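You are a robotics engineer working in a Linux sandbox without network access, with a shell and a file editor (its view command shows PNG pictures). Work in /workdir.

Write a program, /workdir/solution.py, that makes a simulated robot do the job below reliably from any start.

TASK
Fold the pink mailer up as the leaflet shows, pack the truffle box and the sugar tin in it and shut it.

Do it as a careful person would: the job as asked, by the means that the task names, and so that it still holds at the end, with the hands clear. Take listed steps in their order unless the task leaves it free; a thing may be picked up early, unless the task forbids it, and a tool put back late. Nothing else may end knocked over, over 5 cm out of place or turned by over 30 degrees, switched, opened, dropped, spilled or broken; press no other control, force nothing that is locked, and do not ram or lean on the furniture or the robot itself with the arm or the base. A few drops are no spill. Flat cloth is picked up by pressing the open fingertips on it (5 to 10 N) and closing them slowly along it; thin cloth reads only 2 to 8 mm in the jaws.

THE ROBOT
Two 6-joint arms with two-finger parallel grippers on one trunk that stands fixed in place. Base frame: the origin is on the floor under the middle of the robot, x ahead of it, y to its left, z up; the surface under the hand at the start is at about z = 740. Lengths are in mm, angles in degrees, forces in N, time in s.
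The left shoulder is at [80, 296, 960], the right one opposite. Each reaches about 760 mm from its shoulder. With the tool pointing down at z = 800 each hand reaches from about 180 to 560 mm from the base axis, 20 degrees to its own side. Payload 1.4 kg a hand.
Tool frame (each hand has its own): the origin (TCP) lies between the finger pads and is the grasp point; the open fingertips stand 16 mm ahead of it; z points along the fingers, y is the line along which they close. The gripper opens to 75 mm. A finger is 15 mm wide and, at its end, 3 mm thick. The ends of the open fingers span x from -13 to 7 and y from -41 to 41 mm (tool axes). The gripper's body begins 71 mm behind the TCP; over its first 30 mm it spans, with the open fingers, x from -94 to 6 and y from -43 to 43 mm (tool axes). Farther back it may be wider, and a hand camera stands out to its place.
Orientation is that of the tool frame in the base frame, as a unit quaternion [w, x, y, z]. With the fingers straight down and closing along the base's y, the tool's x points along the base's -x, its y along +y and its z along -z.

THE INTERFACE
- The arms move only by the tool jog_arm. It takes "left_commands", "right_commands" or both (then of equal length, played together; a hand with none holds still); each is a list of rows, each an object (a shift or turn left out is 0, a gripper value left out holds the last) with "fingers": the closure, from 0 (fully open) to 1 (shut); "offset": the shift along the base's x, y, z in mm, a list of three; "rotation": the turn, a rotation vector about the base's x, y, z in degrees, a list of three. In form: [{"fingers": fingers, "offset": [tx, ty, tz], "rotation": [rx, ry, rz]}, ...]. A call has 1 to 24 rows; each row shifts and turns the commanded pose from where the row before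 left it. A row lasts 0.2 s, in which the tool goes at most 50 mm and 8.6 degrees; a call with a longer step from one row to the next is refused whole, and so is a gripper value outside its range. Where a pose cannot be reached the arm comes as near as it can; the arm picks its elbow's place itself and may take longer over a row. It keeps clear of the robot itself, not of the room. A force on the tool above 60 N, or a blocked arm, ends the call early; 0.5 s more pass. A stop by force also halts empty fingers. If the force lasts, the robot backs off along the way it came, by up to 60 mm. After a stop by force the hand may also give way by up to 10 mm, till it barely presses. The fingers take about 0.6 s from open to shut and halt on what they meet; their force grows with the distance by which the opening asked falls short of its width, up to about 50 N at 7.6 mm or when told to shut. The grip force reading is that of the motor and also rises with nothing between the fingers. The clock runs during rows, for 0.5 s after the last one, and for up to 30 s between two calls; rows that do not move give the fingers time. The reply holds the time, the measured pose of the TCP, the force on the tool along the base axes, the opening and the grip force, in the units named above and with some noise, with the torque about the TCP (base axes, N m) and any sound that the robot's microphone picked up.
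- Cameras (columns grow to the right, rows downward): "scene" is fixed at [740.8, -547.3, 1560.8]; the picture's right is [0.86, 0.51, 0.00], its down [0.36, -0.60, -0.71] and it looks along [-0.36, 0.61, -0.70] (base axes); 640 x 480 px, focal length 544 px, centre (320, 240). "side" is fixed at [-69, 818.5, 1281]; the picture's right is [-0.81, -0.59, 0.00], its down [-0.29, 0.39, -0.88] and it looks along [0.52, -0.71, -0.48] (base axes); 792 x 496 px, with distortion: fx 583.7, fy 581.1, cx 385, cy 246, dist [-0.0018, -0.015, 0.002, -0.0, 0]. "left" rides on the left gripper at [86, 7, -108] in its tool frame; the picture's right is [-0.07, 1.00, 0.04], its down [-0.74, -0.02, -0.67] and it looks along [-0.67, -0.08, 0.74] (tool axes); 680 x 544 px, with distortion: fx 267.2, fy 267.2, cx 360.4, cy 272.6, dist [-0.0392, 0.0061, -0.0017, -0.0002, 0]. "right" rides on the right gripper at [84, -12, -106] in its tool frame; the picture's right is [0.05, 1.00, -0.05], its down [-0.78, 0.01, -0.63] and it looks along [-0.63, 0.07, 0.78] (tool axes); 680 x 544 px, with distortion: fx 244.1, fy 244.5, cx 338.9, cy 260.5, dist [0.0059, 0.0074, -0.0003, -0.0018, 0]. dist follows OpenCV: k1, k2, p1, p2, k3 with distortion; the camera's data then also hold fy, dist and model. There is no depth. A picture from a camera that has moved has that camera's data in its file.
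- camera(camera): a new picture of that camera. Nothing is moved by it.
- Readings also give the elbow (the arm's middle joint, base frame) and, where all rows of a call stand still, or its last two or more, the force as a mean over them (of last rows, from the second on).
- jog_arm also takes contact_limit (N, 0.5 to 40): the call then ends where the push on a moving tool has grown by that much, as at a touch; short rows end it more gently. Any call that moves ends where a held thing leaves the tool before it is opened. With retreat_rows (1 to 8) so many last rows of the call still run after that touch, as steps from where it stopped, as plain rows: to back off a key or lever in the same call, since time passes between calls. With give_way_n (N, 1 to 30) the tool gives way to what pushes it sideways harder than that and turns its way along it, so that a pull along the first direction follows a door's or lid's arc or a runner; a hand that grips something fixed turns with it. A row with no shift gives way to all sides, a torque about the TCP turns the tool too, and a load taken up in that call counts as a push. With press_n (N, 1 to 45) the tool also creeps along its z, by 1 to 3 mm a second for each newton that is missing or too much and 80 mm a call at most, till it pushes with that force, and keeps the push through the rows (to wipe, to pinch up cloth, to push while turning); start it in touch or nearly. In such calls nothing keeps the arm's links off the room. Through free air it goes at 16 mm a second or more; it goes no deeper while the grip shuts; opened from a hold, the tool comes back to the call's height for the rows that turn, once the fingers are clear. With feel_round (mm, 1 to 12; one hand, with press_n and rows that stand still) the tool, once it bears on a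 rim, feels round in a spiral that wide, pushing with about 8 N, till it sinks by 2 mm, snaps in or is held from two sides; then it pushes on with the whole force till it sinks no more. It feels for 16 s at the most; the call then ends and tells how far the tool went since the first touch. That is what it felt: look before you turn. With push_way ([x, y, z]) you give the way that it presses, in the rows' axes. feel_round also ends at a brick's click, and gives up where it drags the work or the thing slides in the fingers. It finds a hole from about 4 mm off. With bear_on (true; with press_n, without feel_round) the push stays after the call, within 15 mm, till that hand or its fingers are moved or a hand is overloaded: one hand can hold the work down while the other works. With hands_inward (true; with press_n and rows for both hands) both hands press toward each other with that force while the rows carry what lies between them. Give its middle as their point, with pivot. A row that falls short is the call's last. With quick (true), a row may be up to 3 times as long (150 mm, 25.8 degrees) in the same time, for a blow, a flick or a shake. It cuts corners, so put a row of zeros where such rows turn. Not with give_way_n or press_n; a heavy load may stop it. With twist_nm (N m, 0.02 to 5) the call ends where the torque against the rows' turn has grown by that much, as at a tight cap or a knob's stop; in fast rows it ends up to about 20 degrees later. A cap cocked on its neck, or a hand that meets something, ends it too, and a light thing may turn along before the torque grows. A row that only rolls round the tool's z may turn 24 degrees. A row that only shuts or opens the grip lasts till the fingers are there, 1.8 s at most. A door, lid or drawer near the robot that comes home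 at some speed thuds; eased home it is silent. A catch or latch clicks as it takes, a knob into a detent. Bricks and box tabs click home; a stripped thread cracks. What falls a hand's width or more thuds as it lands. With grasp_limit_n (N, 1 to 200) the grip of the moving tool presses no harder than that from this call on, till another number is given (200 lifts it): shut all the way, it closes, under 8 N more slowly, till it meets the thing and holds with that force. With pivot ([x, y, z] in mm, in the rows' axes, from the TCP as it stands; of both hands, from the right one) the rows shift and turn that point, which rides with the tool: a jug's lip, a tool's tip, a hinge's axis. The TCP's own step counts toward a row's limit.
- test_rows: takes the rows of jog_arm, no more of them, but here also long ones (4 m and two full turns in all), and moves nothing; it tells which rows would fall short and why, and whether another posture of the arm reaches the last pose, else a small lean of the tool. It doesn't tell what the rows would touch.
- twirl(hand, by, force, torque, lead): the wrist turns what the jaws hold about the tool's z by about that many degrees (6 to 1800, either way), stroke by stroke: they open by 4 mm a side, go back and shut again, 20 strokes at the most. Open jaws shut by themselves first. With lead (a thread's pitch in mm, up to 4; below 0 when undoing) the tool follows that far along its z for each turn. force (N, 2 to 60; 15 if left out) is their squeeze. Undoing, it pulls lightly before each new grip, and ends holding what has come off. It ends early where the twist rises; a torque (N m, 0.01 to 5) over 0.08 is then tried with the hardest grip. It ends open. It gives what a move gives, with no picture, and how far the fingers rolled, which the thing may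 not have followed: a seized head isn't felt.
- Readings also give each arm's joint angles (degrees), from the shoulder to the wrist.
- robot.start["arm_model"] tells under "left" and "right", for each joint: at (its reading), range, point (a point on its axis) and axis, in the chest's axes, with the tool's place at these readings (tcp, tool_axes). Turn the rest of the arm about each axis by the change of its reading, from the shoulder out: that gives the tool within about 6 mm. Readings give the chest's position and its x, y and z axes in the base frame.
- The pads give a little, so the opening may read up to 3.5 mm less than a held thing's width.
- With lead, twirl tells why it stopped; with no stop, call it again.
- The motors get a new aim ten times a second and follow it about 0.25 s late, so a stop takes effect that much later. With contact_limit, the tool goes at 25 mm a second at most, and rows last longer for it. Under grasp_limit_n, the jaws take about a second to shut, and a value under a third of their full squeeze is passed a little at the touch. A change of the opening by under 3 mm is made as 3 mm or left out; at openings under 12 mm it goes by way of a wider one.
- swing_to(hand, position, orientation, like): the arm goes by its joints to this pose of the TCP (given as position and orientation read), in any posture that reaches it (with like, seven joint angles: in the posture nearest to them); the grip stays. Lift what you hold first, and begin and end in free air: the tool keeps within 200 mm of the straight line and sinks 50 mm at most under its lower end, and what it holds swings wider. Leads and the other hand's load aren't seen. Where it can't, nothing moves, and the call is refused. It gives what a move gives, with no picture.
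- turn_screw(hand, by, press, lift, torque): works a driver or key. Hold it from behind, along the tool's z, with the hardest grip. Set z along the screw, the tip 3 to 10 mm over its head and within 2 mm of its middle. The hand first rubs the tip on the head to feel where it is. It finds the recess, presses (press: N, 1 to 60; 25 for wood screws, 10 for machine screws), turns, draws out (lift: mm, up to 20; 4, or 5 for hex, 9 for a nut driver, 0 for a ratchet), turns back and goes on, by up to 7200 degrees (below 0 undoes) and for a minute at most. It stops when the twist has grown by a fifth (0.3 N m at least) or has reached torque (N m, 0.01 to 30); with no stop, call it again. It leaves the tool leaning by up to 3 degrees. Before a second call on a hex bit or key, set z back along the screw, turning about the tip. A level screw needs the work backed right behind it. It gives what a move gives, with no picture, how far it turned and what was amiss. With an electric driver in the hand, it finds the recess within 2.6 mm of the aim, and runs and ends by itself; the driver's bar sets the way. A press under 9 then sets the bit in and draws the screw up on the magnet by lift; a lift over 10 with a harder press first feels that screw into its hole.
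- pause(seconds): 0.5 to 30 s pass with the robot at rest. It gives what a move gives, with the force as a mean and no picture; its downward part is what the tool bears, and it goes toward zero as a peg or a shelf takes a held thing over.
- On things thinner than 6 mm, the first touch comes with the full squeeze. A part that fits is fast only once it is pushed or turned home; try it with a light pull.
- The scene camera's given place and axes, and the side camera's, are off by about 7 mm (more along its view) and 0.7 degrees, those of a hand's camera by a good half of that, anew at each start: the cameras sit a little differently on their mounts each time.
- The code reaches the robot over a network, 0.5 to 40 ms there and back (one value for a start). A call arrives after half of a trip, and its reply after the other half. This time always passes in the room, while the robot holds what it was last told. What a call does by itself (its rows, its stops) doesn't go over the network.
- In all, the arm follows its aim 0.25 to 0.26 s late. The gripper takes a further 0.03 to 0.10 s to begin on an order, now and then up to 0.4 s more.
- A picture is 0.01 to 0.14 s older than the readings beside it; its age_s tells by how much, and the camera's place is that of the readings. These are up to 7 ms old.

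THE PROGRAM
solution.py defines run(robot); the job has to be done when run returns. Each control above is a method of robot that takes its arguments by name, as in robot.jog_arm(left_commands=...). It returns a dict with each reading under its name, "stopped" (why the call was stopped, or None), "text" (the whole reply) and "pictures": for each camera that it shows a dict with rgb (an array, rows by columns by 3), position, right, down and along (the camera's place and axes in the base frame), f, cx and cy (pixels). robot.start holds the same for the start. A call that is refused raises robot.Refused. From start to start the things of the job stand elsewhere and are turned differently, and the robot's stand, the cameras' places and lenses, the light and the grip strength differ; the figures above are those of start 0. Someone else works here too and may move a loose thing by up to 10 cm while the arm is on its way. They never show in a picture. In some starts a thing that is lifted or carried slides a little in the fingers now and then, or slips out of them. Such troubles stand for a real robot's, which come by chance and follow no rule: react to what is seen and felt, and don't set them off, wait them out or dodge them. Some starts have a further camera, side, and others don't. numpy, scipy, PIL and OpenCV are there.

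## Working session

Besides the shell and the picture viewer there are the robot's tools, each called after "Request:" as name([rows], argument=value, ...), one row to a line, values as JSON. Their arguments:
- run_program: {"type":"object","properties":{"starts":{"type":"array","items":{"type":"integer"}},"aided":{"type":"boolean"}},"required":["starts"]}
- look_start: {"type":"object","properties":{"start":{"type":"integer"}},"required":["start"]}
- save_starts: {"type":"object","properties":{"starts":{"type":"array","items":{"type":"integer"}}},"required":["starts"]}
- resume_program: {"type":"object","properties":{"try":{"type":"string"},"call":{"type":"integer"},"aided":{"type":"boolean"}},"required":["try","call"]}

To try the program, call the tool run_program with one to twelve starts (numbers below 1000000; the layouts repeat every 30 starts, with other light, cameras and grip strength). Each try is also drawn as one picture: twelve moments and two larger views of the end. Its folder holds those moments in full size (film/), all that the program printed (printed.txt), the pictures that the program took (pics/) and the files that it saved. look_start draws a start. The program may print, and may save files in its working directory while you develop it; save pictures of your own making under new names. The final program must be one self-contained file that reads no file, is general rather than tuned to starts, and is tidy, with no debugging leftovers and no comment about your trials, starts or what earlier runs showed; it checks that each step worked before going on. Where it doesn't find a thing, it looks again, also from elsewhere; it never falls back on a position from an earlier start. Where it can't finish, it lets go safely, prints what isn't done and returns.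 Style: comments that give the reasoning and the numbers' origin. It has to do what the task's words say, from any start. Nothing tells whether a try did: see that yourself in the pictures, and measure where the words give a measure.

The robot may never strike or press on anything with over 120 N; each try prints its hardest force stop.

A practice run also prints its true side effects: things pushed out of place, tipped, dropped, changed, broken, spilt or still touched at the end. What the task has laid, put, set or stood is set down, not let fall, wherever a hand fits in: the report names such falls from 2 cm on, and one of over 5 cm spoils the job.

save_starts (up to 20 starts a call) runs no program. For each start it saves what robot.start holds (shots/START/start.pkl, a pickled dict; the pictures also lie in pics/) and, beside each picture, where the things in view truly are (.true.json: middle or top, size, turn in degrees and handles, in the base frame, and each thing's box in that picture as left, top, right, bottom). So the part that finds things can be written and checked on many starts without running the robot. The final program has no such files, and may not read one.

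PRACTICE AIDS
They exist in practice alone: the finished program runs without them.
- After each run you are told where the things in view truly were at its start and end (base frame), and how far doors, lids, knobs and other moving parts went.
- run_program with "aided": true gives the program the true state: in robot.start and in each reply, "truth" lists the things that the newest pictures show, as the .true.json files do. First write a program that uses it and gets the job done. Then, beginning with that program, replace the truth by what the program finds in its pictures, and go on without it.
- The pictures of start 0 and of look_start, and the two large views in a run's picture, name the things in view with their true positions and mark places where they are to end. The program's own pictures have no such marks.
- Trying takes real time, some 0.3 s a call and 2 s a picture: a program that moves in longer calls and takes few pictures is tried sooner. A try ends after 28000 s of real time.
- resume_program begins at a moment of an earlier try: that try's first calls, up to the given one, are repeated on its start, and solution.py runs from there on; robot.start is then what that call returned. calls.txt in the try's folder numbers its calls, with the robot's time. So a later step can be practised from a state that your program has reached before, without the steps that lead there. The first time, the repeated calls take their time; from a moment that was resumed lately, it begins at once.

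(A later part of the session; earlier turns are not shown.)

```bash
cd /workdir; cat src/i_flaps.py src/k_lid.py
```

```text
# ------------------------------------------------------------------------------------------------
# Folding the tray.  The card keeps only a good half of any bend, somewhat more if it is held for some
# seconds.  So a flap that is to stand upright by itself has to be folded nearly flat first.
# ------------------------------------------------------------------------------------------------


def crease_torque(mailer, name, angle):
    """About what it takes (N mm) to bend a crease to this angle, as felt by the arm.  A crease is springy
    up to where it was bent before, a fresh one for 8 degrees, and it softens as it is bent farther."""
    rest = max(mailer.angles[name], 0)
    strength = PANEL[name].crease_length * np.interp(angle, (45, 110), (1.8, 1.0)) * (0.6 if "inner" in name else 1)
    return strength * np.clip((angle - rest) / ((30 if "inner" in name else 8) + 0.85 * rest), 0, 1)


def side_angles(side, outer, top, inner):
    return {f"{side} outer wall": outer, f"{side} wall top": top, f"{side} inner wall": inner}


def hook(mailer, arm, panel, tilt, pitch, gap=36):
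    """Jaws that open across a crease on the table.  The aim's point is the tip of the outer finger's inner face."""
    homeward = panel.axis * np.sign(mailer.way(*panel.axis) @ (arm_root(arm.side) - mailer.middle))
    axes = mailer.axes @ tool_axes(heading(homeward), tilt * panel.away + pitch * homeward)
    at = vec(2 + min(pitch, 4.5), math.copysign(gap / 2, axes[:, 1] @ mailer.way(*panel.away)), 16)
    return Aim(mailer.middle, axes, gap, at)


def scoop_stroke(mailer, arm, name, last, across, pitch):
    """A fingertip pushes on the cut edge of a flat flap and lifts it by friction.  That is about 0.65, so the
    push is some three times the lift."""
    panel = PANEL[name]
    spot, finger = panel.spot(panel.length, across), hook(mailer, arm, panel, TILT, pitch, GAP)
    push = PUSH or 4.5 + 1.8 * crease_torque(Mailer(mailer.pose), name, 30) / panel.length
    stages = []
    for angle in np.r_[0:min(last,10):2.5, steps(min(last,10), last, 5)]:
        state = mailer.folded({name: angle})
        lean = push * np.interp(angle, (25, 60), (1, 0.7))
        force = state.way(*(crease_torque(mailer, name, angle) / panel.length * EZ - lean * panel.away), on=name)
        stages.append((finger.but(point=state.point(*spot, on=name), force=force), state))
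    # The flap follows the finger back, instead of snapping.
    behind, rest = mailer.way(*panel.away), mailer.folded({name: last / 2})
    back = [(aim.but(force=0.3 * aim.force), state) for aim, state in stages[::-2] if state.angles[name] > 0.6 * last]
    return [(stages[0][0].slack(8 * behind + 30 * EZ), mailer), *stages, *back,
            (finger.but(point=rest.point(*spot, on=name) + 10 * behind + 30 * EZ), rest)]


def fold_stroke(mailer, arm, name, last, across, pitch, tilt):
    """A finger gets behind the edge of a flap that stands off the table, and folds it over."""
    panel, stages = PANEL[name], []
    for angle in steps(mailer.angles[name], last, 8):
        state, finger = mailer.folded({name: angle}), hook(mailer, arm, panel, np.interp(angle, (40, 90), (tilt, 12)), pitch)
        depth = min(15, 0.6 * panel.length * sin(min(angle, 90)))
        inward = finger.axes[:, 2] if angle < 78 else -state.way(*panel.away, on=name)
        force = state.way(0, 0, crease_torque(mailer, name, angle) / (panel.length - 8), on=name)
        stages.append((finger.but(point=state.point(*panel.spot(panel.length, across), on=name) + depth * inward,
                                  force=force), state))
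    # The flap follows the finger back, instead of snapping up.
    back = [(aim.slack(), state) for aim, state in stages[::-2] if state.angles[name] > 0.6 * last]
    behind = stages[0][0].slack(mailer.way(*panel.away) * 10)
    return [(behind.but(30 * EZ), mailer), (behind, mailer), *stages, *back, (back[-1][0].but(35 * EZ), back[-1][1])]


def finish_stroke(rig, arm, creases):
    let_go(rig, rig.other(arm))
    look(rig, arm, rig.other(arm), creases={crease: 5 for crease in creases})


def holds_for(name):
    return partial(floor_holds, rows=(85, 40, 20)) if PANEL[name].parent == "back wall" else floor_holds


def scoop(rig, arm, name, last, acrosses, seconds=0.5):
    """Lifts a flat flap off the table."""
    plans = (partial(scoop_stroke, arm=arm, name=name, last=last, across=across, pitch=pitch)
             for pitch in (0, 8, 16) for across in acrosses)
    start, at_edge, *aims = set_up(rig, arm, plans, [name], holds_for(name))
    highest = int(np.argmax([aim.point[2] for aim in aims[:-1]]))
    behind = rig.mailer.way(*PANEL[name].away)
    # The fingertip sticks to the table, so it may only just touch it on its way to the edge.
    outside = at_edge.slack(5 * behind)
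    work(rig, arm, start, outside.but(6 * EZ), outside.but(-1.5 * EZ), speed=12)
    floor = np.clip((arm.point - outside.point)[2] - 1.5, -4, 0) * EZ
    work(rig, arm, at_edge.but(floor, force=at_edge.force - 2.5 * EZ), speed=4, rest=2)
    show(rig, arm)
    found = floor + behind * np.clip((arm.point - at_edge.point) @ behind, -5, 1)
    drive(rig, arm, [aim.but(found) for aim in aims[:highest + 1]], 1, 1.5, speed=12)
    rig.robot.pause(seconds=seconds)
    work(rig, arm, *aims[highest + 1:], speed=20)
    finish_stroke(rig, arm, [name])


def fold_over(rig, arm, name, last, acrosses, seconds):
    """Folds a flap that stands off the table to the angle `last`, and keeps it there for a while."""
    plans = (partial(fold_stroke, arm=arm, name=name, last=last, across=across, pitch=pitch, tilt=tilt)
             for tilt in (12, 2) for pitch in (20, 35, 5) for across in acrosses[::-1])
    aims = set_up(rig, arm, plans, [name], holds_for(name))
    deepest = max(k for k, aim in enumerate(aims) if aim.force.any())
    work(rig, arm, *aims[:deepest + 1], speed=12)
    # Beyond 135 degrees the front wall's ears meet the sides, and each degree takes about a newton more.
    while (missing := last - rig.mailer.angle_to(name, arm.point)) > 1 and arm.aim.force[2] > -35:
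        rig.move(arm, arm.aim.but(force=arm.aim.force - max(missing, 2) * EZ))
    rig.robot.pause(seconds=seconds)
    show(rig, arm); truth(rig, arm.side)
    work(rig, arm, *aims[deepest + 1:], speed=20)
    finish_stroke(rig, arm, [name])


def crease_front_wall(rig, arm):
    acrosses = [x * arm.sign for x in (26, 50)]
    scoop(rig, arm, "front wall", 45, acrosses)
    truth(rig)
    fold_over(rig, arm, "front wall", 154, acrosses, 6)


def crease_back_ear(rig, arm):
    name = f"{arm.side} back ear"
    scoop(rig, arm, name, 50, [85])
    truth(rig)
    fold_over(rig, arm, name, 148, [85], 5)


def crease_side(rig, arm):
    scoop(rig, arm, f"{arm.side} inner wall", 66, [0, -15], 6)


def raise_stroke(mailer, side, last, lean, slant):
    """Takes the inner wall by its faces and pulls the outer wall up by it, till the hand leans inward by `lean`."""
    outer, top, name = side_angles(side, 0, 0, 0)
    panel, fold = PANEL[name], mailer.angles[name]
    z, x = -panel.away * cos(slant) + EY * sin(slant), -EY * cos(slant) - panel.away * sin(slant)

    def stage(angle, gap, off=0, pull=0):
        state = mailer.folded({outer: angle, name: min(fold, 90 + lean - angle - mailer.angles[top])})
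        point = state.point(*panel.spot(42, 0) + HALF_CARD * EZ - off * z, on=name)
        force = state.way(0, 0, pull * crease_torque(mailer, outer, angle) / (INNER_X - OUTER_X), on=outer)
        return Aim(point, state.frame(name)[:3, :3] @ np.c_[x, np.cross(z, x), z], gap, force=force), state

    first, rest = mailer.angles[outer], 0.58 * last
    return [stage(first, 26, 40), stage(first, 26), *(stage(angle, 0, pull=1) for angle in steps(first, last, 6)),
            *(stage(angle, 0) for angle in steps(last - 8, rest, 8)), stage(rest, 36), stage(rest, 36), stage(rest, 36, 45)]


def raise_side(rig, arm):
    walls = list(side_angles(arm.side, 0, 0, 0))
    plans = (partial(raise_stroke, side=arm.side, last=88, lean=lean, slant=slant) for lean in (25, 15, 5) for slant in (10, 32))
    start, astride, *aims = set_up(rig, arm, plans, walls)
    highest = max(k for k, aim in enumerate(aims) if aim.force.any())
    rig.move(arm, start, astride, speed=15)
    rig.move(arm, aims[0], rest=3)
    drive(rig, arm, aims[:highest + 1], 3, 3)
    rig.robot.pause(seconds=6)
    work(rig, arm, *aims[highest + 1:])
    finish_stroke(rig, arm, walls)


def turn_stroke(mailer, name, last, radius, across, slant, camera_side):
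    """Takes an upright flap by its faces from above and turns it round its crease.  A pure twist does not
    tip the panel that the flap hangs on.  The wrist slants away from the crease."""
    panel = PANEL[name]
    down = EY * -np.sign(across)
    z, x = down * cos(slant) - panel.away * sin(slant), camera_side * (panel.away * cos(slant) + down * sin(slant))

    def stage(angle, gap, off=0):
        state = mailer.folded({name: angle, panel.parent: min(mailer.angles[panel.parent], 92 if angle > 20 else 180)})
        axes = state.folded({name: max(angle, 0)}).frame(name)[:3, :3] @ np.c_[x, np.cross(z, x), z]
        return Aim(state.point(*panel.spot(radius, across) + HALF_CARD * EZ, on=name) - off * axes[:, 2], axes, gap), state

    # The wrist cannot turn much more than 150 degrees, so a flap that is bent backward is first pushed straight.
    first, rest = mailer.angles[name], 0.6 * last
    return [stage(first, 56, 50), stage(first, 56), stage(max(first, 0), 56),
            *(stage(angle, 0) for angle in np.r_[steps(max(first, 0), last, 7.5), steps(last, rest, 7.5)]),
            stage(rest, 24), stage(rest, 24), stage(rest, 24, 50)]


def turn_flap(rig, arm, name, plans, seconds):
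    start, astride, straight, *aims = set_up(rig, arm, plans, [name], partial(floor_holds, columns=(70, 130)))
    deepest = int(np.argmax([norm(rotvec_of(aim.axes @ start.axes.T)) for aim in aims]))
    rig.move(arm, start, astride, straight, speed=15)
    rig.move(arm, aims[0], rest=3)
    show(rig, arm)
    work(rig, arm, *aims[:deepest + 1])
    rig.robot.pause(seconds=seconds)
    show(rig, arm); truth(rig, arm.side)
    work(rig, arm, *aims[deepest + 1:])
    finish_stroke(rig, arm, [name])


def crease_front_ear(rig, arm):
    name = f"{arm.side} front ear"
    turn_flap(rig, arm, name, (partial(turn_stroke, name=name, last=150, radius=40, across=-100, slant=slant, camera_side=-1)
                               for slant in (15, 22, 8, 0, 30)), 6)


def ear_grip(mailer, side, slant, angle, gap, off=0):
    """A stage with the jaws on a back ear, while the back wall stands at this angle.  For the first half
    of the way the ear swivels in the grip; then the hand turns with it, away from the lid."""
    ear = f"{side} back ear"
    state = mailer.folded({"back wall": angle, ear: np.interp(angle, (10, 45), (mailer.angles[ear], 90))})
    axes = mailer.axes @ tool_axes(-90, (0, -max(slant * (1 - angle / 96), angle - 48)))
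    point = state.point(*PANEL[ear].spot(41, 102) + HALF_CARD * EZ, on=ear)
    return Aim(point - off * axes[:, 2], axes, gap, PAD), state


def pull_stroke(mailer, side, slant):
    """Pulls the back wall half way up by an ear.  The lid's weight and the swivelling add 250 N mm."""
    first, stages = max(mailer.angles["back wall"], 0), []
    for angle in steps(first, 48, 4):
        aim, state = ear_grip(mailer, side, slant, angle, 0)
        lever = np.cross(mailer.way(1, 0, 0), aim.point - mailer.point(0, WALL_Y, 0))
        stages.append((aim.but(force=lever / (lever @ lever) * (crease_torque(mailer, "back wall", angle) + 250)), state))
    return [ear_grip(mailer, side, slant, first, 36, 45), ear_grip(mailer, side, slant, first, 36), *stages]


def raise_back_wall(rig, arm):
    """Leaves the hand pushing a back ear down on the base.  That holds the back wall upright, and the tray too."""
    ear = f"{arm.side} back ear"
    plans = (partial(pull_stroke, side=arm.side, slant=slant) for slant in (0, 8, 16, 24))
    start, astride, *aims = set_up(rig, arm, plans, [ear])
    slant = math.degrees(math.acos(-start.axes[2, 2] * 0.99999))
    rig.move(arm, start, astride, speed=15)
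    rig.move(arm, astride.but(gap=0), rest=5, grasp_limit_n=16)
    drive(rig, arm, aims, 2, 4)
    work(rig, arm, aims[-1].but(force=-10 * EZ), grasp_limit_n=200)
    rig.mailer = rig.mailer.folded({"back wall": 48, ear: 90})
    let_go(rig, rig.other(arm))
    rig.park(rig.other(arm))
    show(rig, arm); truth(rig, "scene")
    rig.move(arm, *(ear_grip(rig.mailer, arm.side, slant, angle, 0)[0].but(force=-12 * EZ) for angle in steps(48, 92, 6)))
    # With the ear on the base the wall leans in by 2 degrees, and the wings would be in the side walls' way.
    upright = Aim(arm.point, arm.pose[:3, :3], 0, PAD, -5 * EZ)
    back = upright.carried(motion(np.r_[0, 0, 0, rig.mailer.way(-6, 0, 0)], rig.mailer.point(0, WALL_Y, 0)))
    rig.move(arm, upright, back, back.but(force=-8 * EZ))
    show(rig, arm)
    rig.mailer = rig.mailer.folded({"back wall": 88})
    arm.way_out = [back.slack(), *[back.slack().but(gap=30)] * 2, back.slack(-50 * back.axes[:, 2]).but(gap=30)]


def plumb_stroke(mailer, side, lean):
    """Takes the front wall between the jaws for a moment, which leaves it at 88 degrees.  The side's top
    only fits if it stands between 86 (else the ear is too high) and 90."""
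    sign, state = SIDES[side], mailer.folded({"front wall": 88})
    axes = mailer.axes @ tool_axes(90 - 90 * sign, (lean * sign, -2))
    grip = Aim(state.point(55 * sign, -114, 0, on="front wall"), axes, 0, PAD)
    return [(grip.but(-40 * axes[:, 2], gap=36), mailer), (grip.but(gap=36), mailer), (grip, state)]


def plumb_front_wall(rig, arm):
    plans = (partial(plumb_stroke, side=arm.side, lean=lean) for lean in (10, 16, 22, 30))
    start, astride, grip = set_up(rig, arm, plans, ["front wall"])
    rig.move(arm, start, astride, grip, speed=15, rest=2)
    show(rig, arm); truth(rig, arm.side)
    rig.move(arm, astride, astride, start)
    rig.mailer = rig.mailer.folded({"front wall": 88})


def roll_stroke(mailer, side, across, slant):
    """One finger pushes a side up till it leans on the front and back walls, and wipes it over the ears.
    With the other finger behind the outer wall the hand then rolls the inner wall down."""
    walls = list(side_angles(side, 0, 0, 0))
    sign, first, panel = SIDES[side], vec(*(mailer.angles[wall] for wall in walls)), PANEL[walls[2]]

    def stage(angles, off=(0, 0)):
        state, fold = mailer.folded(side_angles(side, *angles)), angles[1] + angles[2]
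        # Far from the creases the push would fold them before the outer wall is up.
        radius, lean = np.interp(fold, (50, 130, 160), (22, 38, 52)), np.interp(sum(angles), (80, 190, 255), (35, 28, 0))
        late = np.clip((fold - 70) / 70, 0, 1)
        point = state.point(*panel.spot(radius + off[0], across + (6 - across) * late) - off[1] * EZ, on=panel.name)
        behind = OUTER_X + HALF_CARD + np.interp(fold, (80, 100, 130), (25, 0, 2))
        gap = min(OPEN, (behind - sign * place(inverse(mailer.pose), point)[0]) / cos(lean)) if fold > 75 else OPEN
        push = np.interp(angles[1] - first[1], (0, 12), (0, 125)) / (radius + 5) * np.interp(fold, (110, 140), (1, 0))
        force = state.way(*push * (EZ + 0.4 * panel.away), on=panel.name) - 2 * late * EZ
        axes = mailer.axes @ rot_y(sign * lean) @ tool_axes(-90, (0, -slant - (40 - slant) * late))
        return Aim(point, axes, gap, (6, sign * gap / 2, 16), force), state

    corners = [first, vec(90, first[1] + 6, first[2] + 12), vec(90, 16, 66), vec(90, 16, 130), vec(90, 55, 125)]
    return [stage(first, (70, 18)), stage(first, (0, 18)), stage(first),
            *(stage(angles) for leg in zip(corners, corners[1:]) for angles in steps(*leg, 8)[1:])]


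def roll_side(rig, arm):
    plans = (partial(roll_stroke, side=arm.side, across=across, slant=slant) for across in (20, 14) for slant in (42, 45))
    aims = set_up(rig, arm, plans, side_panels(arm.side), wall_holds)
    work(rig, arm, *aims, aims[-1].but(gap=0, at=aims[-1].at * vec(1, 0, 1) + arm.sign * ROLLED_WALL / 2 * EY), speed=16, rest=2)
    show(rig, arm); truth(rig, arm.side)
    rig.mailer = rig.mailer.folded(side_angles(arm.side, 90, 90, 90))


def palm_press(rig, arm, force, cant):
    """The palm presses on the rolled wall.  Shut jaws would take the load off it, so they are ajar and canted:
    a push that acts farther in makes the inner fingertip, 60 mm lower, hold the inner wall with the force
    `cant`.  Some forward push keeps the commanded hand away from the robot's body."""
    grip = wall_grip(rig.mailer, arm.side, 14, lean=-4)
    point = rig.mailer.point((87 - 60 * cant / force) * arm.sign, -38, WALL_HEIGHT)
    options = (Aim(point, grip.axes, grip.gap, place(inverse(grip.pose), point),
                   force * rig.mailer.way(-0.3 * share * arm.sign, share, -1)) for share in steps(0.1, 0.3, 0.02))
    return choose(options, lambda aim: [arm.shape_at(aim)[2]], enough=2)


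def latch_side(rig, arm):
    """The roll leaves the wall's top steep and the tabs short of their slots.  It takes some 40 N on the top
    to make both click home."""
    heard, astride = rig.clicks, wall_grip(rig.mailer, arm.side, 14)
    rig.move(arm, astride.but(6 * EZ), astride.but(force=-8 * EZ), speed=5, rest=1)
    for force, cant in ((44, 13), (48, 17), (48, 10), (50, 22), (50, 14)):
        rig.move(arm, wall_grip(rig.mailer, arm.side, 0).but(force=-8 * EZ), rest=2)
        truth(rig, arm.side)
        rig.move(arm, palm_press(rig, arm, 10, 10), rest=2)
        rig.move(arm, palm_press(rig, arm, force, cant), speed=15, rest=6)
        show(rig, arm); truth(rig, arm.side)
        if rig.clicks < heard + 2:
            rig.move(arm, *(palm_press(rig, arm, force, less) for less in np.linspace(cant, 0, 23)))
            show(rig, arm); truth(rig, arm.side)
        rig.move(arm, astride.but(force=-8 * EZ))
        if rig.clicks >= heard + 2:
            break
    free = wall_grip(rig.mailer, arm.side, 0).but(gap=44)
    rig.move(arm, astride, free, free.but(10 * EZ), free.but(70 * EZ - 30 * free.axes[:, 2]))
    if rig.clicks < heard + 2:
        raise Trouble(f"the tabs of the {arm.side} wall did not click")


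# ------------------------------------------------------------------------------------------------
# The lid.
# ------------------------------------------------------------------------------------------------


def curl_stroke(mailer, name, across, along, slant, camera_side, turn, last):
    """Takes an upright flap by its faces and twists it round its crease by `turn`, which spares the lid's
    own crease.  From there the outer fingertip pushes it on.  The fingers slant from the direction `along`."""
    panel = PANEL[name]
    z, x = along * cos(slant) - panel.away * sin(slant), camera_side * (panel.away * cos(slant) + along * sin(slant))
    hand = np.c_[x, np.cross(z, x), z]

    def stage(angle, gap, off=0, push=None):
        state = mailer.folded({name: angle})
        axes = mailer.folded({name: min(angle, turn)}).frame(name)[:3, :3] @ hand
        if push is None:
            return Aim(state.point(*panel.spot(42, across) + HALF_CARD * EZ, on=name) - off * axes[:, 2], axes, gap), state
        force = state.way(0, 0, push * crease_torque(mailer, name, angle) / 46, on=name)
        return Aim(state.point(*panel.spot(46, across), on=name), axes, gap, TIP - hand[2, 1] * gap / 2 * EY, force), state

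    first, rest = min(mailer.angles[name], turn), 0.58 * last
    return [stage(first, 36, 45), stage(first, 36), *(stage(angle, 0) for angle in steps(first, turn, 7)),
            *(stage(angle, 24, push=1) for angle in steps(turn, last, 7)),
            *(stage(angle, 24, push=0) for angle in steps(last, rest, 10)), stage(rest, 30), stage(rest, 30, 48)]


def curl(rig, arm, name, plans, seconds):
    start, astride, *aims = set_up(rig, arm, plans, [name], rim_holds)
    pushing = [k for k, aim in enumerate(aims) if aim.force.any()]
    rig.move(arm, start, astride, speed=15)
    rig.move(arm, aims[0], rest=3)
    show(rig, arm); show(rig, rig.other(arm)); truth(rig, "left", "right")
    work(rig, arm, *aims[:pushing[0]])
    show(rig, arm); truth(rig, "left", "right")
    work(rig, arm, aims[pushing[0]], *aims[pushing[0]:pushing[-1] + 1], speed=12)
    rig.robot.pause(seconds=seconds)
    show(rig, arm); truth(rig, "left", "right")
    work(rig, arm, *aims[pushing[-1] + 1:])
    finish_stroke(rig, arm, [name, "lid"])


def crease_wing(rig, arm):
    name = f"{arm.side} lid wing"
    curl(rig, arm, name, (partial(curl_stroke, name=name, across=185, along=-EY, slant=slant, camera_side=1, turn=turn, last=160)
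                          for slant in (56, 50, 62) for turn in (88, 78)), 6)


def crease_tuck(rig, arm):
    curl(rig, arm, "tuck flap", (partial(curl_stroke, name="tuck flap", across=across * arm.sign, along=-arm.sign * EX,
                                         slant=slant, camera_side=-1, turn=turn, last=114)
                                 for turn in (78, 70) for slant in (45, 38) for across in (20, 0)), 5)


def closing_stroke(mailer, sign, across, lean):
    """The jaws straddle the corner between lid and tuck flap.  The front fingertip keeps the flap folded to 122
    degrees, since under 105 its end would land on the front wall; the rear one pulls the lid over.  Once the
    flap is 15 mm inside, the jaws open and the rear fingertip presses the lid home."""
    hand, lid, tuck = tool_axes(90 - 90 * sign, (lean * sign, 0)), PANEL["lid"], PANEL["tuck flap"]
    first, loose = mailer.angles["lid"], mailer.angles[tuck.name]

    def straddling(angle, fold):
        state, slant = mailer.folded({"lid": angle, tuck.name: fold}), 0.6 * angle
        on_flap = crease_torque(mailer, tuck.name, fold) / 34
        on_lid = (crease_torque(mailer, "lid", angle) - on_flap * (30 + lid.length * cos(fold))) / 90 * (angle > first)
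        gap = 28.5 / cos(angle - slant) if angle > first else 34
        force = state.way(0, 0, on_flap, on=tuck.name) + state.way(0, 0, on_lid, on="lid")
        return Aim(state.point(*tuck.spot(30, across * sign), on=tuck.name), mailer.axes @ rot_x(slant) @ hand,
                   gap, TIP - hand[1, 1] * gap / 2 * EY, force), state

    def pressing(angle, fold, slant, gap, force):
        state = mailer.folded({"lid": angle, tuck.name: fold})
        return Aim(state.point(*lid.spot(lid.length - 29, across * sign), on="lid"), mailer.axes @ rot_x(slant) @ hand,
                   gap, TIP + hand[1, 1] * gap / 2 * EY, state.way(0, 0, force, on="lid")), state

    shut, state = pressing(91, 90, 8, OPEN, 8)
    return [(straddling(first, loose)[0].but(30 * EZ), mailer), *(straddling(first, fold) for fold in steps(loose, 122, 10)),
            *(straddling(angle, 122) for angle in steps(first + 3, 70, 5)),
            pressing(72, 115, 40, 40, 3), pressing(77, 102, 30, OPEN, 3.5), pressing(84, 96, 18, OPEN, 3.5),
            pressing(90, 90, 8, OPEN, 3), (shut, state), (shut.slack(), state), (shut.slack(50 * EZ), state)]


def close_lid(rig, arm):
    plans = (partial(closing_stroke, sign=arm.sign, across=across, lean=lean) for lean in (30, 38) for across in (20, 40))
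    aims = set_up(rig, arm, plans, ["lid", "tuck flap"], rim_holds)
    work(rig, arm, *aims[:-2], speed=10)
    rig.robot.pause(seconds=6)
    work(rig, arm, *aims[-2:], speed=10)
    finish_stroke(rig, arm, ["lid"])
```

```bash
cd /workdir; cat src/j1_goods.py src/j2_place.py
```

```text
# ------------------------------------------------------------------------------------------------
# Handling the goods.
# ------------------------------------------------------------------------------------------------

GRIP_FORCE = {BOX: 10, TIN: 14}  # gentle, and still ten times their weight


def nearest_arms(rig, point):
    return sorted(rig.arms, key=lambda arm: norm(arm_root(arm.side) - point))


def seek(rig, name):
    """Looks for a good with all cameras, and then from above the table, part by part."""
    rig.park(*rig.arms)
    views = [*rig.fixed_views(), *map(rig.view, rig.arms)]
    targets = [vec(x, y, rig.table) for y in (330, -330, 0) for x in (380, 600)]
    if name in rig.goods:
        targets.sort(key=lambda target: norm(target - rig.goods[name].middle))
    while not (good := find_good(views, name, rig.table)):
        if not targets:
            raise Trouble(f"the {name} is not to be seen")
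        target = targets.pop(0)
        arm = nearest_arms(rig, target)[0]
        homeward = heading(arm_root(arm.side) - target)
        rig.bring({arm: sighting(target, tool_axes(homeward, 10 * vec(cos(homeward), sin(homeward))), 330)})
        views = [rig.view(arm)]
    rig.goods[name] = good


def grips(rig, good):
    """Ways to take a good across its width, with the fingertips 3 mm off the table.  The hand is best pitched
    by 22 degrees, as it has to be in the tray."""
    for tilt in (0,) if good.name == TIN else (0, 7, -7, 13, -13):
        for arm, pitch in itertools.product(nearest_arms(rig, good.middle), (22, 30, 14, 38)):
            homeward, lengthwise = heading(arm_root(arm.side) - good.middle), heading(good.pose[:, 0])
            for toward in homeward + vec(0, 25, -25, 50, -50, 80, -80) if good.name == TIN else (lengthwise, lengthwise + 180):
                axes = rot_z(toward) @ rot_x(tilt) @ tool_axes(0, (pitch, 0))
                height = max(12.5 + 30 * sin(abs(tilt)), good.size[2] / 2)
                yield arm, Aim((*good.middle[:2], rig.table + height), axes, min(OPEN, good.size[1] + 24), PAD)


def pull_nearer(rig, good):
    """Draws a good that no hand can take toward the robot, with the fingertips on its top."""
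    arm = nearest_arms(rig, rig.goods.pop(good.name).middle)[0]
    homeward = heading(arm_root(arm.side) - good.middle)
    ways = [90 * vec(cos(homeward + turn), sin(homeward + turn), 0) for turn in (0, 25, -25, 50, -50, 80, -80)]

    def room_of(option):
        press, way = option
        for share in (0.5, 1):
            corners = good.corners + share * way
            yield min(rig.surroundings.distance(corners).min(), rig.mailer.distance(corners).min(),
                      rig.surroundings.inside(corners).min()) - 10 * share
        yield from (rig.room(arm, aim) for aim in (press.slack(30 * EZ), press.but(way)))

    press, way = choose(itertools.product(presses(rig, arm, place(good.pose, good.size[2] * EZ), 3.5, 24), ways), room_of)
    rig.bring({arm: press.slack(30 * EZ)})
    rig.move(arm, press.slack(), press, press.but(way), press.slack(way), press.slack(way + 40 * EZ), speed=10)
    rig.goods[good.name] = good.carried(pose_of(np.eye(3), way))


def pick_up(rig, name):
    """Takes a good from the table and gives the arm that has it.  It is sought anew just above it,
    since someone may have moved it."""
    for _ in range(8):
        good = rig.goods[name]
        try:
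            arm, grip = choose(grips(rig, good), lambda way: (rig.room(way[0], way[1].but(up * EZ), touching=[name]) for up in (0, 50)))
        except Trouble:
            pull_nearer(rig, good)
            continue
        if norm(change_between(arm.aim.pose, grip.but(50 * EZ).pose)) > 15:
            rig.bring({arm: grip.but(50 * EZ)})
        seen = find_good([rig.view(arm)], name, rig.table)
        debug(name, good.middle, seen and seen.middle, seen and seen.size)
        if not seen:
            seek(rig, name)
            continue
        rig.goods[name] = seen
        turn = wrap(2 * (heading(seen.pose[:, 0]) - heading(good.pose[:, 0]))) / 2 * (name == BOX)
        if norm(seen.middle - good.middle) > 12 or abs(turn) > 8:
            continue
        grip = grip.but(point=(*seen.middle[:2], grip.point[2]), axes=rot_z(turn) @ grip.axes)
        rig.move(arm, grip.but(35 * EZ), grip, speed=12)
        show(rig, arm)
        if arm.point[2] < grip.point[2] + 8:  # or else a finger has landed on something
            rig.move(arm, grip.but(gap=0), rest=6, grasp_limit_n=GRIP_FORCE[name])
            debug("width", arm.gap)
            if abs(arm.gap - seen.size[1]) < 8:
                size = seen.size * (arm.gap + 1) / seen.size[1]
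                arm.load = Good(name, size, inverse(arm.pose) @ rig.goods.pop(name).pose)
                rig.move(arm, grip.but(50 * EZ, gap=0), speed=15)
                return arm
        rig.move(arm, grip, grip, grip.but(50 * EZ), grasp_limit_n=200)
    raise Trouble(f"the {name} could not be picked up")


def check_load(rig, arm):
    """Measures how a good sits in the jaws now.  It may have slid along the pads, or out of them."""
    if abs(arm.gap - arm.load.size[1]) > 8:
        raise Trouble(f"the {arm.load.name} has slipped out of the jaws")
    view, centred = rig.view(arm), pose_of(np.eye(3), -arm.load.middle[1] * EY)
    guess = arm.load.carried(arm.pose @ centred)
    fits = [fit_good(view, outline, guess, vec(8, 1, 3, 1, 4, 1, 0.02)) for outline in blobs(view, guess.name)
            if norm(outline.mean(0) - view.pixels(guess.middle)) < 80]
    good, miss = min([*fits, (guess, 0.05)], key=lambda fit: fit[1])
    debug("load", arm.load.middle, place(inverse(arm.pose), good.middle), miss)
    arm.load = good.carried(inverse(arm.pose))


def release(rig, arm, among, *aims):
    among[arm.load.name], arm.load = arm.load.carried(arm.pose), None
    rig.move(arm, *aims, speed=15, grasp_limit_n=200)


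def set_aside(rig, name, taken):
    """Moves a good to a free place near the robot, away from the points `taken`."""
    arm = pick_up(rig, name)
    check_load(rig, arm)
    grip = arm.aim.but(-50 * EZ)
    good = arm.load.carried(grip.pose)
    taken = np.vstack([taken, *(other.corners for other in rig.goods.values())])
    spots = sorted((vec(x, -y * arm.sign, good.middle[2]) for x in range(260, 660, 20) for y in range(200, 560, 20)),
                   key=lambda spot: norm(spot[:2] - (430, -330 * arm.sign)))
    moves = (motion(np.r_[spot - good.middle, 0, 0, turn], good.middle) for spot in spots for turn in (0, 30, -30, 60, -60))

    def room_of(move):
        corners = place(move, good.corners)
        yield min(cdist(corners[:, :2], taken[:, :2]).min() - 14, rig.surroundings.distance(corners).min() - 18,
                  rig.surroundings.inside(corners).min() - 25)
        yield from (rig.room(arm, grip.carried(move).but(up * EZ)) for up in (0, 50))

    grip = grip.carried(choose(moves, room_of, enough=12))
    rig.bring({arm: grip.but(50 * EZ)})
    rig.move(arm, grip.but(force=-1.5 * EZ), speed=12)
    free = grip.but(gap=min(OPEN, good.size[1] + 20))
    release(rig, arm, rig.goods, free, free, free.but(50 * EZ))


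def box_stroke(mailer, arm, pitch):
    """The hand leans out of the lid's way, sets the box down and pushes it against the back wall."""
    tilt, (_, width, height) = 17, arm.load.size

    def stage(y, z, gap, at=arm.load.middle, pitch=pitch, tilt=tilt, force=(0, 0, 0)):
        axes = mailer.axes @ rot_x(tilt) @ tool_axes(90 - 90 * arm.sign, (pitch * arm.sign, 0))
        return Aim(mailer.point(0, y, z), axes, gap, at, mailer.way(*force)), mailer

    down, face = HALF_CARD + (width * sin(tilt) + height * cos(tilt)) / 2, WALL_Y - HALF_CARD - width
    pushing = partial(stage, gap=0, at=TIP, pitch=16, tilt=14)
    return [stage(-8, 112, width), stage(6, 75, width), stage(18, down + 8, width), stage(18, down, width, force=(0, 0, -1.5)),
            stage(15, down, width + 16), stage(8, down + 32, width + 16),
            pushing(-18, 45), pushing(-20, 12), pushing(face - 4, 10, force=(0, 2, 0)), pushing(-8, 14), pushing(-20, 100)]


def tin_stroke(mailer, arm, pitch, box_width):
    """The tin goes down along the front wall.  Once it has settled it is slid back to the box, which leaves
    room for the tuck flap."""
    width, _, height = arm.load.size

    def stage(y, z, gap, force=(0, 0, 0)):
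        axes = mailer.axes @ tool_axes(-90, (0, -pitch))
        return Aim(mailer.point(16 * arm.sign, y, z), axes, gap, arm.load.middle, mailer.way(*force)), mailer

    down, front = HALF_CARD + height / 2, HALF_CARD - WALL_Y + width / 2 + 1
    back = min(WALL_Y - box_width - width / 2, -18)
    return [stage(-22, 112, width), stage(-22, 56, width), stage(front, 46, width), stage(front, down, width, (0, 0, -1.5)),
            stage(front + 2, down, width + 14), stage(front + 2, down, width), stage(back, down, width, (0, 1.2, 0)),
            stage(back, down, width + 14), stage(-24, 100, width + 14)]


def pack(rig, name):
    arm = pick_up(rig, name)
    width, pitch = arm.load.size[1], math.degrees(math.asin(arm.aim.axes[2, 0])) * -1
    if name == BOX:
        plans = [partial(box_stroke, arm=arm, pitch=pitch + change) for change in (0, -6, 6)]
    else:
        plans = [partial(tin_stroke, arm=arm, pitch=pitch, box_width=rig.packed[BOX].size[1]) for pitch in (22, 25, 19)]
    aims = set_up(rig, arm, plans, [], rim_holds)
    correction = arm.correction
    check_load(rig, arm)
    arm.correction = correction
    aims = [aim.but(at=arm.load.middle) if aim.gap else aim for aim in aims]
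    rig.move(arm, *aims[:4], speed=12)
    show(rig, arm); truth(rig, arm.side)
    release(rig, arm, rig.packed, aims[4], aims[4])
    truth(rig, arm.side)
    if name == TIN:
        rig.move(arm, aims[5].but(gap=0), rest=5, grasp_limit_n=GRIP_FORCE[TIN])
        rig.move(arm, aims[6].but(gap=0), speed=5, rest=1)
        show(rig, arm)
        rig.move(arm, aims[7], *aims[7:], speed=15, grasp_limit_n=200)
    else:
        rig.move(arm, *aims[5:-2], speed=10, rest=2)
        show(rig, arm)
        rig.move(arm, *aims[-2:], speed=20)
    finish_stroke(rig, arm, [])


# ------------------------------------------------------------------------------------------------
# Bringing the mailer to where both hands can work on it.
# ------------------------------------------------------------------------------------------------

BEST_DISTANCE = 418  # Farther off the hands cannot stand upright; nearer, a hard push takes them to the robot's body.
BLANK_CENTRE = vec(0, 45, 0)


def contour(mailer):
    """Points along the card's edges, in the mailer's own frame."""
    return place(inverse(mailer.pose), [place(mailer.frames[i], point) for i, point in zip(OUTLINE[0][::3], OUTLINE[1][::3])])


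def work_place(rig, mailer, distance=BEST_DISTANCE):
    """Square in front of the robot, as far as the things round it and the table's edge allow.  Flaps may hang
    over that edge, but a fingertip could not reach one that ends just short of it."""
    around, card = rig.surroundings, contour(mailer)
    ends = [PANEL[name].spot(PANEL[name].length, across) for name, across in
            (("front wall", 26), ("left inner wall", 0), ("right inner wall", 0)) if name in mailer.lying()]

    def cost(x, y, turn):
        pose = pose_of(rot_z(turn - 90), (x, y, mailer.middle[2]))
        lack = min(around.inside(place(pose, PANEL["base"].corners)).min(), around.distance(place(pose, card)).min() - 10, 0)
        awkward = sum(-10 < around.inside(place(pose, end)) < 16 for end in ends)
        return abs(x - distance) + 2 * abs(y) + 8 * abs(turn) - 20 * lack + 25 * awkward, pose

    return min(itertools.starmap(cost, itertools.product(range(330, 475, 4), range(-40, 41, 10), (0, -4, 4))),
               key=lambda entry: entry[0])[1]


def glide(first, last):
    """The poses through which the mailer slides from one to another, turning about its centre."""
    change = change_between(*(pose @ pose_of(np.eye(3), BLANK_CENTRE) for pose in (first, last)))
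    count = 2 + int(max(norm(change[:3]) / 15, norm(change[3:]) / 5))
    return [motion(change * share, place(first, BLANK_CENTRE)) @ first for share in np.linspace(0, 1, count)]


def route_to(rig, goal):
    """Straight to the goal, or by way of a place to turn.  Gives the poses and the points that the card passes."""
    start, around, card = rig.mailer.pose, rig.surroundings, contour(rig.mailer)
    goods = np.vstack([good.corners[:len(COMPASS):2] for good in rig.goods.values()])
    middle = (place(start, BLANK_CENTRE) + place(goal, BLANK_CENTRE)) / 2
    routes = [[goal]] + [[*(pose_of(pose[:3, :3], middle + (x, y, 0) - pose[:3, :3] @ BLANK_CENTRE) for pose in (start, goal)), goal]
                         for x in range(-80, 41, 20) for y in range(-120, 121, 30)]
    wanted = min(10, *(around.distance(place(pose, card)).min() for pose in (start, goal)))

    def cost(route):
        poses = [pose for leg in zip([start, *route], route) for pose in glide(*leg)]
        swept = np.vstack([place(pose, card) for pose in poses])
        lack = min(around.distance(swept).min() - wanted, swept[:, 0].min() - 130, 0,
                   min(around.inside(place(pose, BLANK_CENTRE)) for pose in poses) - 70)
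        return len(poses) + 5 * len(route) - 20 * lack + 20 * (cdist(goods, swept).min() < 15), route, swept

    return min(map(cost, routes), key=lambda entry: entry[0])[1:]


def is_at(rig, goal, slack=1):
    change = change_between(rig.mailer.pose, goal)
    return norm(change[:2]) < 7 * slack and abs(change[5]) < 1.8 * slack


def flat_holds(rig, arm, moves):
    """Holds on the flat card, at those points that stay longest and farthest on this hand's side."""
    mailer, homeward = rig.mailer, unit((-0.2, -arm.sign, 0))
    grid = vec(*itertools.product(range(-130, 131, 13), range(-100, 200, 13), [HALF_CARD]))
    points = place(mailer.pose, grid[np.min([PANEL[name].beyond(grid) for name in mailer.lying()], 0) < -18])
    ways = vec(*(place(move, points) for move in moves))
    aside = (ways - [place(move, [mailer.point(*BLANK_CENTRE)]) for move in moves]) @ homeward
    usable = np.cumprod((aside > 55) & (rig.surroundings.inside(ways) > 15) & (np.abs(ways[..., 0] - 430) < 170), 0)
    merit = 100 * usable.sum(0) + np.minimum(aside, 125).min(0)
    for _ in range(4):
        point = points[merit.argmax()]
        merit[norm(points - point, axis=1) < 30] = -np.inf
        for press in presses(rig, arm, point, 8, 0):
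            yield press.slack(45 * EZ), press


def slide(rig, holds, moves):
    """Leads the holds through the mailer's moves.  The table's friction differs, so a hand that stays behind
    pushes harder; it gives way by some 5 mm a newton."""
    paths = {arm: [hold.carried(move) for move in moves] for arm, hold in holds.items()}
    ways = {arm: [way / max(norm(way), 2) for way in np.gradient([aim.point for aim in path], axis=0)] for arm, path in paths.items()}
    pushes = dict.fromkeys(holds, 1)
    for part in [*np.array_split(range(len(moves)), 1 + (len(moves) > 4)), [-1], [-1]]:
        rig.follow({arm: [path[k].but(force=path[k].force + pushes[arm] * ways[arm][k]) for k in part]
                    for arm, path in paths.items()}, speed=15)
        lags = {arm: (path[part[-1]].point - arm.point) @ ways[arm][part[-1]] for arm, path in paths.items()}
        pushes = {arm: np.clip(pushes[arm] + 0.15 * lags[arm], 0, 6) for arm in holds}
        if part[-1] in (-1, len(moves) - 1) and max(lags.values()) < 4:
            break
    rig.mailer = rig.mailer.moved(moves[-1] @ rig.mailer.pose)


def opposite_ends(mailer):
    """Pairs of flaps that lie flat and end opposite each other, with the place along them, either way round."""
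    pairs = [(f"left {part}", f"right {part}", across)
             for part, across in (("back ear", 87), ("front ear", -87), ("inner wall", 0), ("lid wing", 195))]
    for *names, across in pairs + [("front wall", "tuck flap", across) for across in (-40, 40)]:
        if set(names) <= set(mailer.lying()):
            yield from ((names, across), (names[::-1], across))


def end_holds(rig, moves, names, across):
    """A hook behind each of two flaps, and through how many of the moves both hands can follow."""
    mailer, holds, half_way = rig.mailer, {}, moves[len(moves) // 2]

    def reach(arm, hold):
        for count, move in enumerate(moves):
            beside = [other.carried(move) for other in holds.values()]
            if rig.room(arm, hold.carried(move), *beside, mailer=mailer.moved(move @ mailer.pose)) < 4:
                return count
        return len(moves)

    for arm, panel in zip(rig.arms, map(PANEL.get, names)):
        hooks = [hook(mailer.moved(half_way @ mailer.pose), arm, panel, 5, pitch).carried(inverse(half_way)).but(
            point=mailer.point(*panel.spot(panel.length, across)), force=-3.5 * mailer.way(*panel.away) - 2 * EZ)
            for pitch in (12, 24, 36)]
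        hold = max(hooks, key=partial(reach, arm))
        moves, holds[arm] = moves[:reach(arm, hold)], hold
    return holds, len(moves)


def drag_to(rig, goal, slack=1):
    """Slides the flat card between both hands.  Fingertips on its top would not do: they grip it hardly better
    than the table does."""
    for _ in range(8):
        if is_at(rig, goal, slack):
            return
        poses = glide(rig.mailer.pose, goal)[:16]
        moves = [pose @ inverse(poses[0]) for pose in poses]

        def merit(option):
            """Over the table's edge a fingertip may catch on it."""
            points = vec(*(place(move, hold.point) for hold in option[0].values() for move in moves[:option[1] + 1]))
            return [10 * option[1] - 20 - 3 * (rig.surroundings.inside(points).min() < 16)]

        def behind(hold, up):
            return hold.slack(vec(*-2 * hold.force[:2], up))

        holds, count = choose((end_holds(rig, moves, *ends) for ends in opposite_ends(rig.mailer)), merit, 10 * len(moves) - 20)
        rig.bring({arm: behind(hold, 40) for arm, hold in holds.items()})
        look(rig, *rig.arms)
        holds = {arm: hold.carried(rig.mailer.pose @ inverse(poses[0])) for arm, hold in holds.items()}
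        moves = [pose @ inverse(rig.mailer.pose) for pose in glide(rig.mailer.pose, poses[count - 1])]
        rig.follow({arm: [behind(hold, 6), behind(hold, -2), hold] for arm, hold in holds.items()}, speed=10, rest=1)
        slide(rig, holds, moves)
        rig.follow({arm: [behind(hold.carried(moves[-1]), up) for up in (3, 50)] for arm, hold in holds.items()})
        look(rig, *rig.arms, shift=8)
        debug("drag", *(place(inverse(poses[0]), hold.point)[:2] for hold in holds.values()), len(moves), change_between(poses[count - 1], rig.mailer.pose)[[0, 1, 5]])


def slide_tray(rig, arm):
    """With the lid off the table, the tray can go to the best place, led by the hand that holds its ear."""
    goal, hold = work_place(rig, rig.mailer), arm.aim
    if not is_at(rig, goal):
        moves = [pose @ inverse(rig.mailer.pose) for pose in glide(rig.mailer.pose, goal)]
        slide(rig, {arm: hold}, moves)
        rig.move(arm, hold.carried(moves[-1]))
        arm.way_out = [aim.carried(moves[-1]) for aim in arm.way_out]


def settle_blank(rig):
    """Brings the flat blank to its place, after clearing the goods from its way and from that of the fingers."""
    goal = work_place(rig, rig.mailer)
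    route, swept = route_to(rig, goal)
    fingers = place(goal, [(x * sign, y, 0) for sign in (-1, 1) for x in (240, 262) for y in range(-45, 46, 15)])
    taken = np.vstack([swept, fingers])
    debug("route", [(p[:2, 3], round(heading(p[:, 0]))) for p in route])
    for name in (BOX, TIN):
        if cdist(rig.goods[name].corners, taken).min() < 15:
            set_aside(rig, name, taken)
    for pose in route:
        drag_to(rig, pose, 1 if pose is goal else 2)
```

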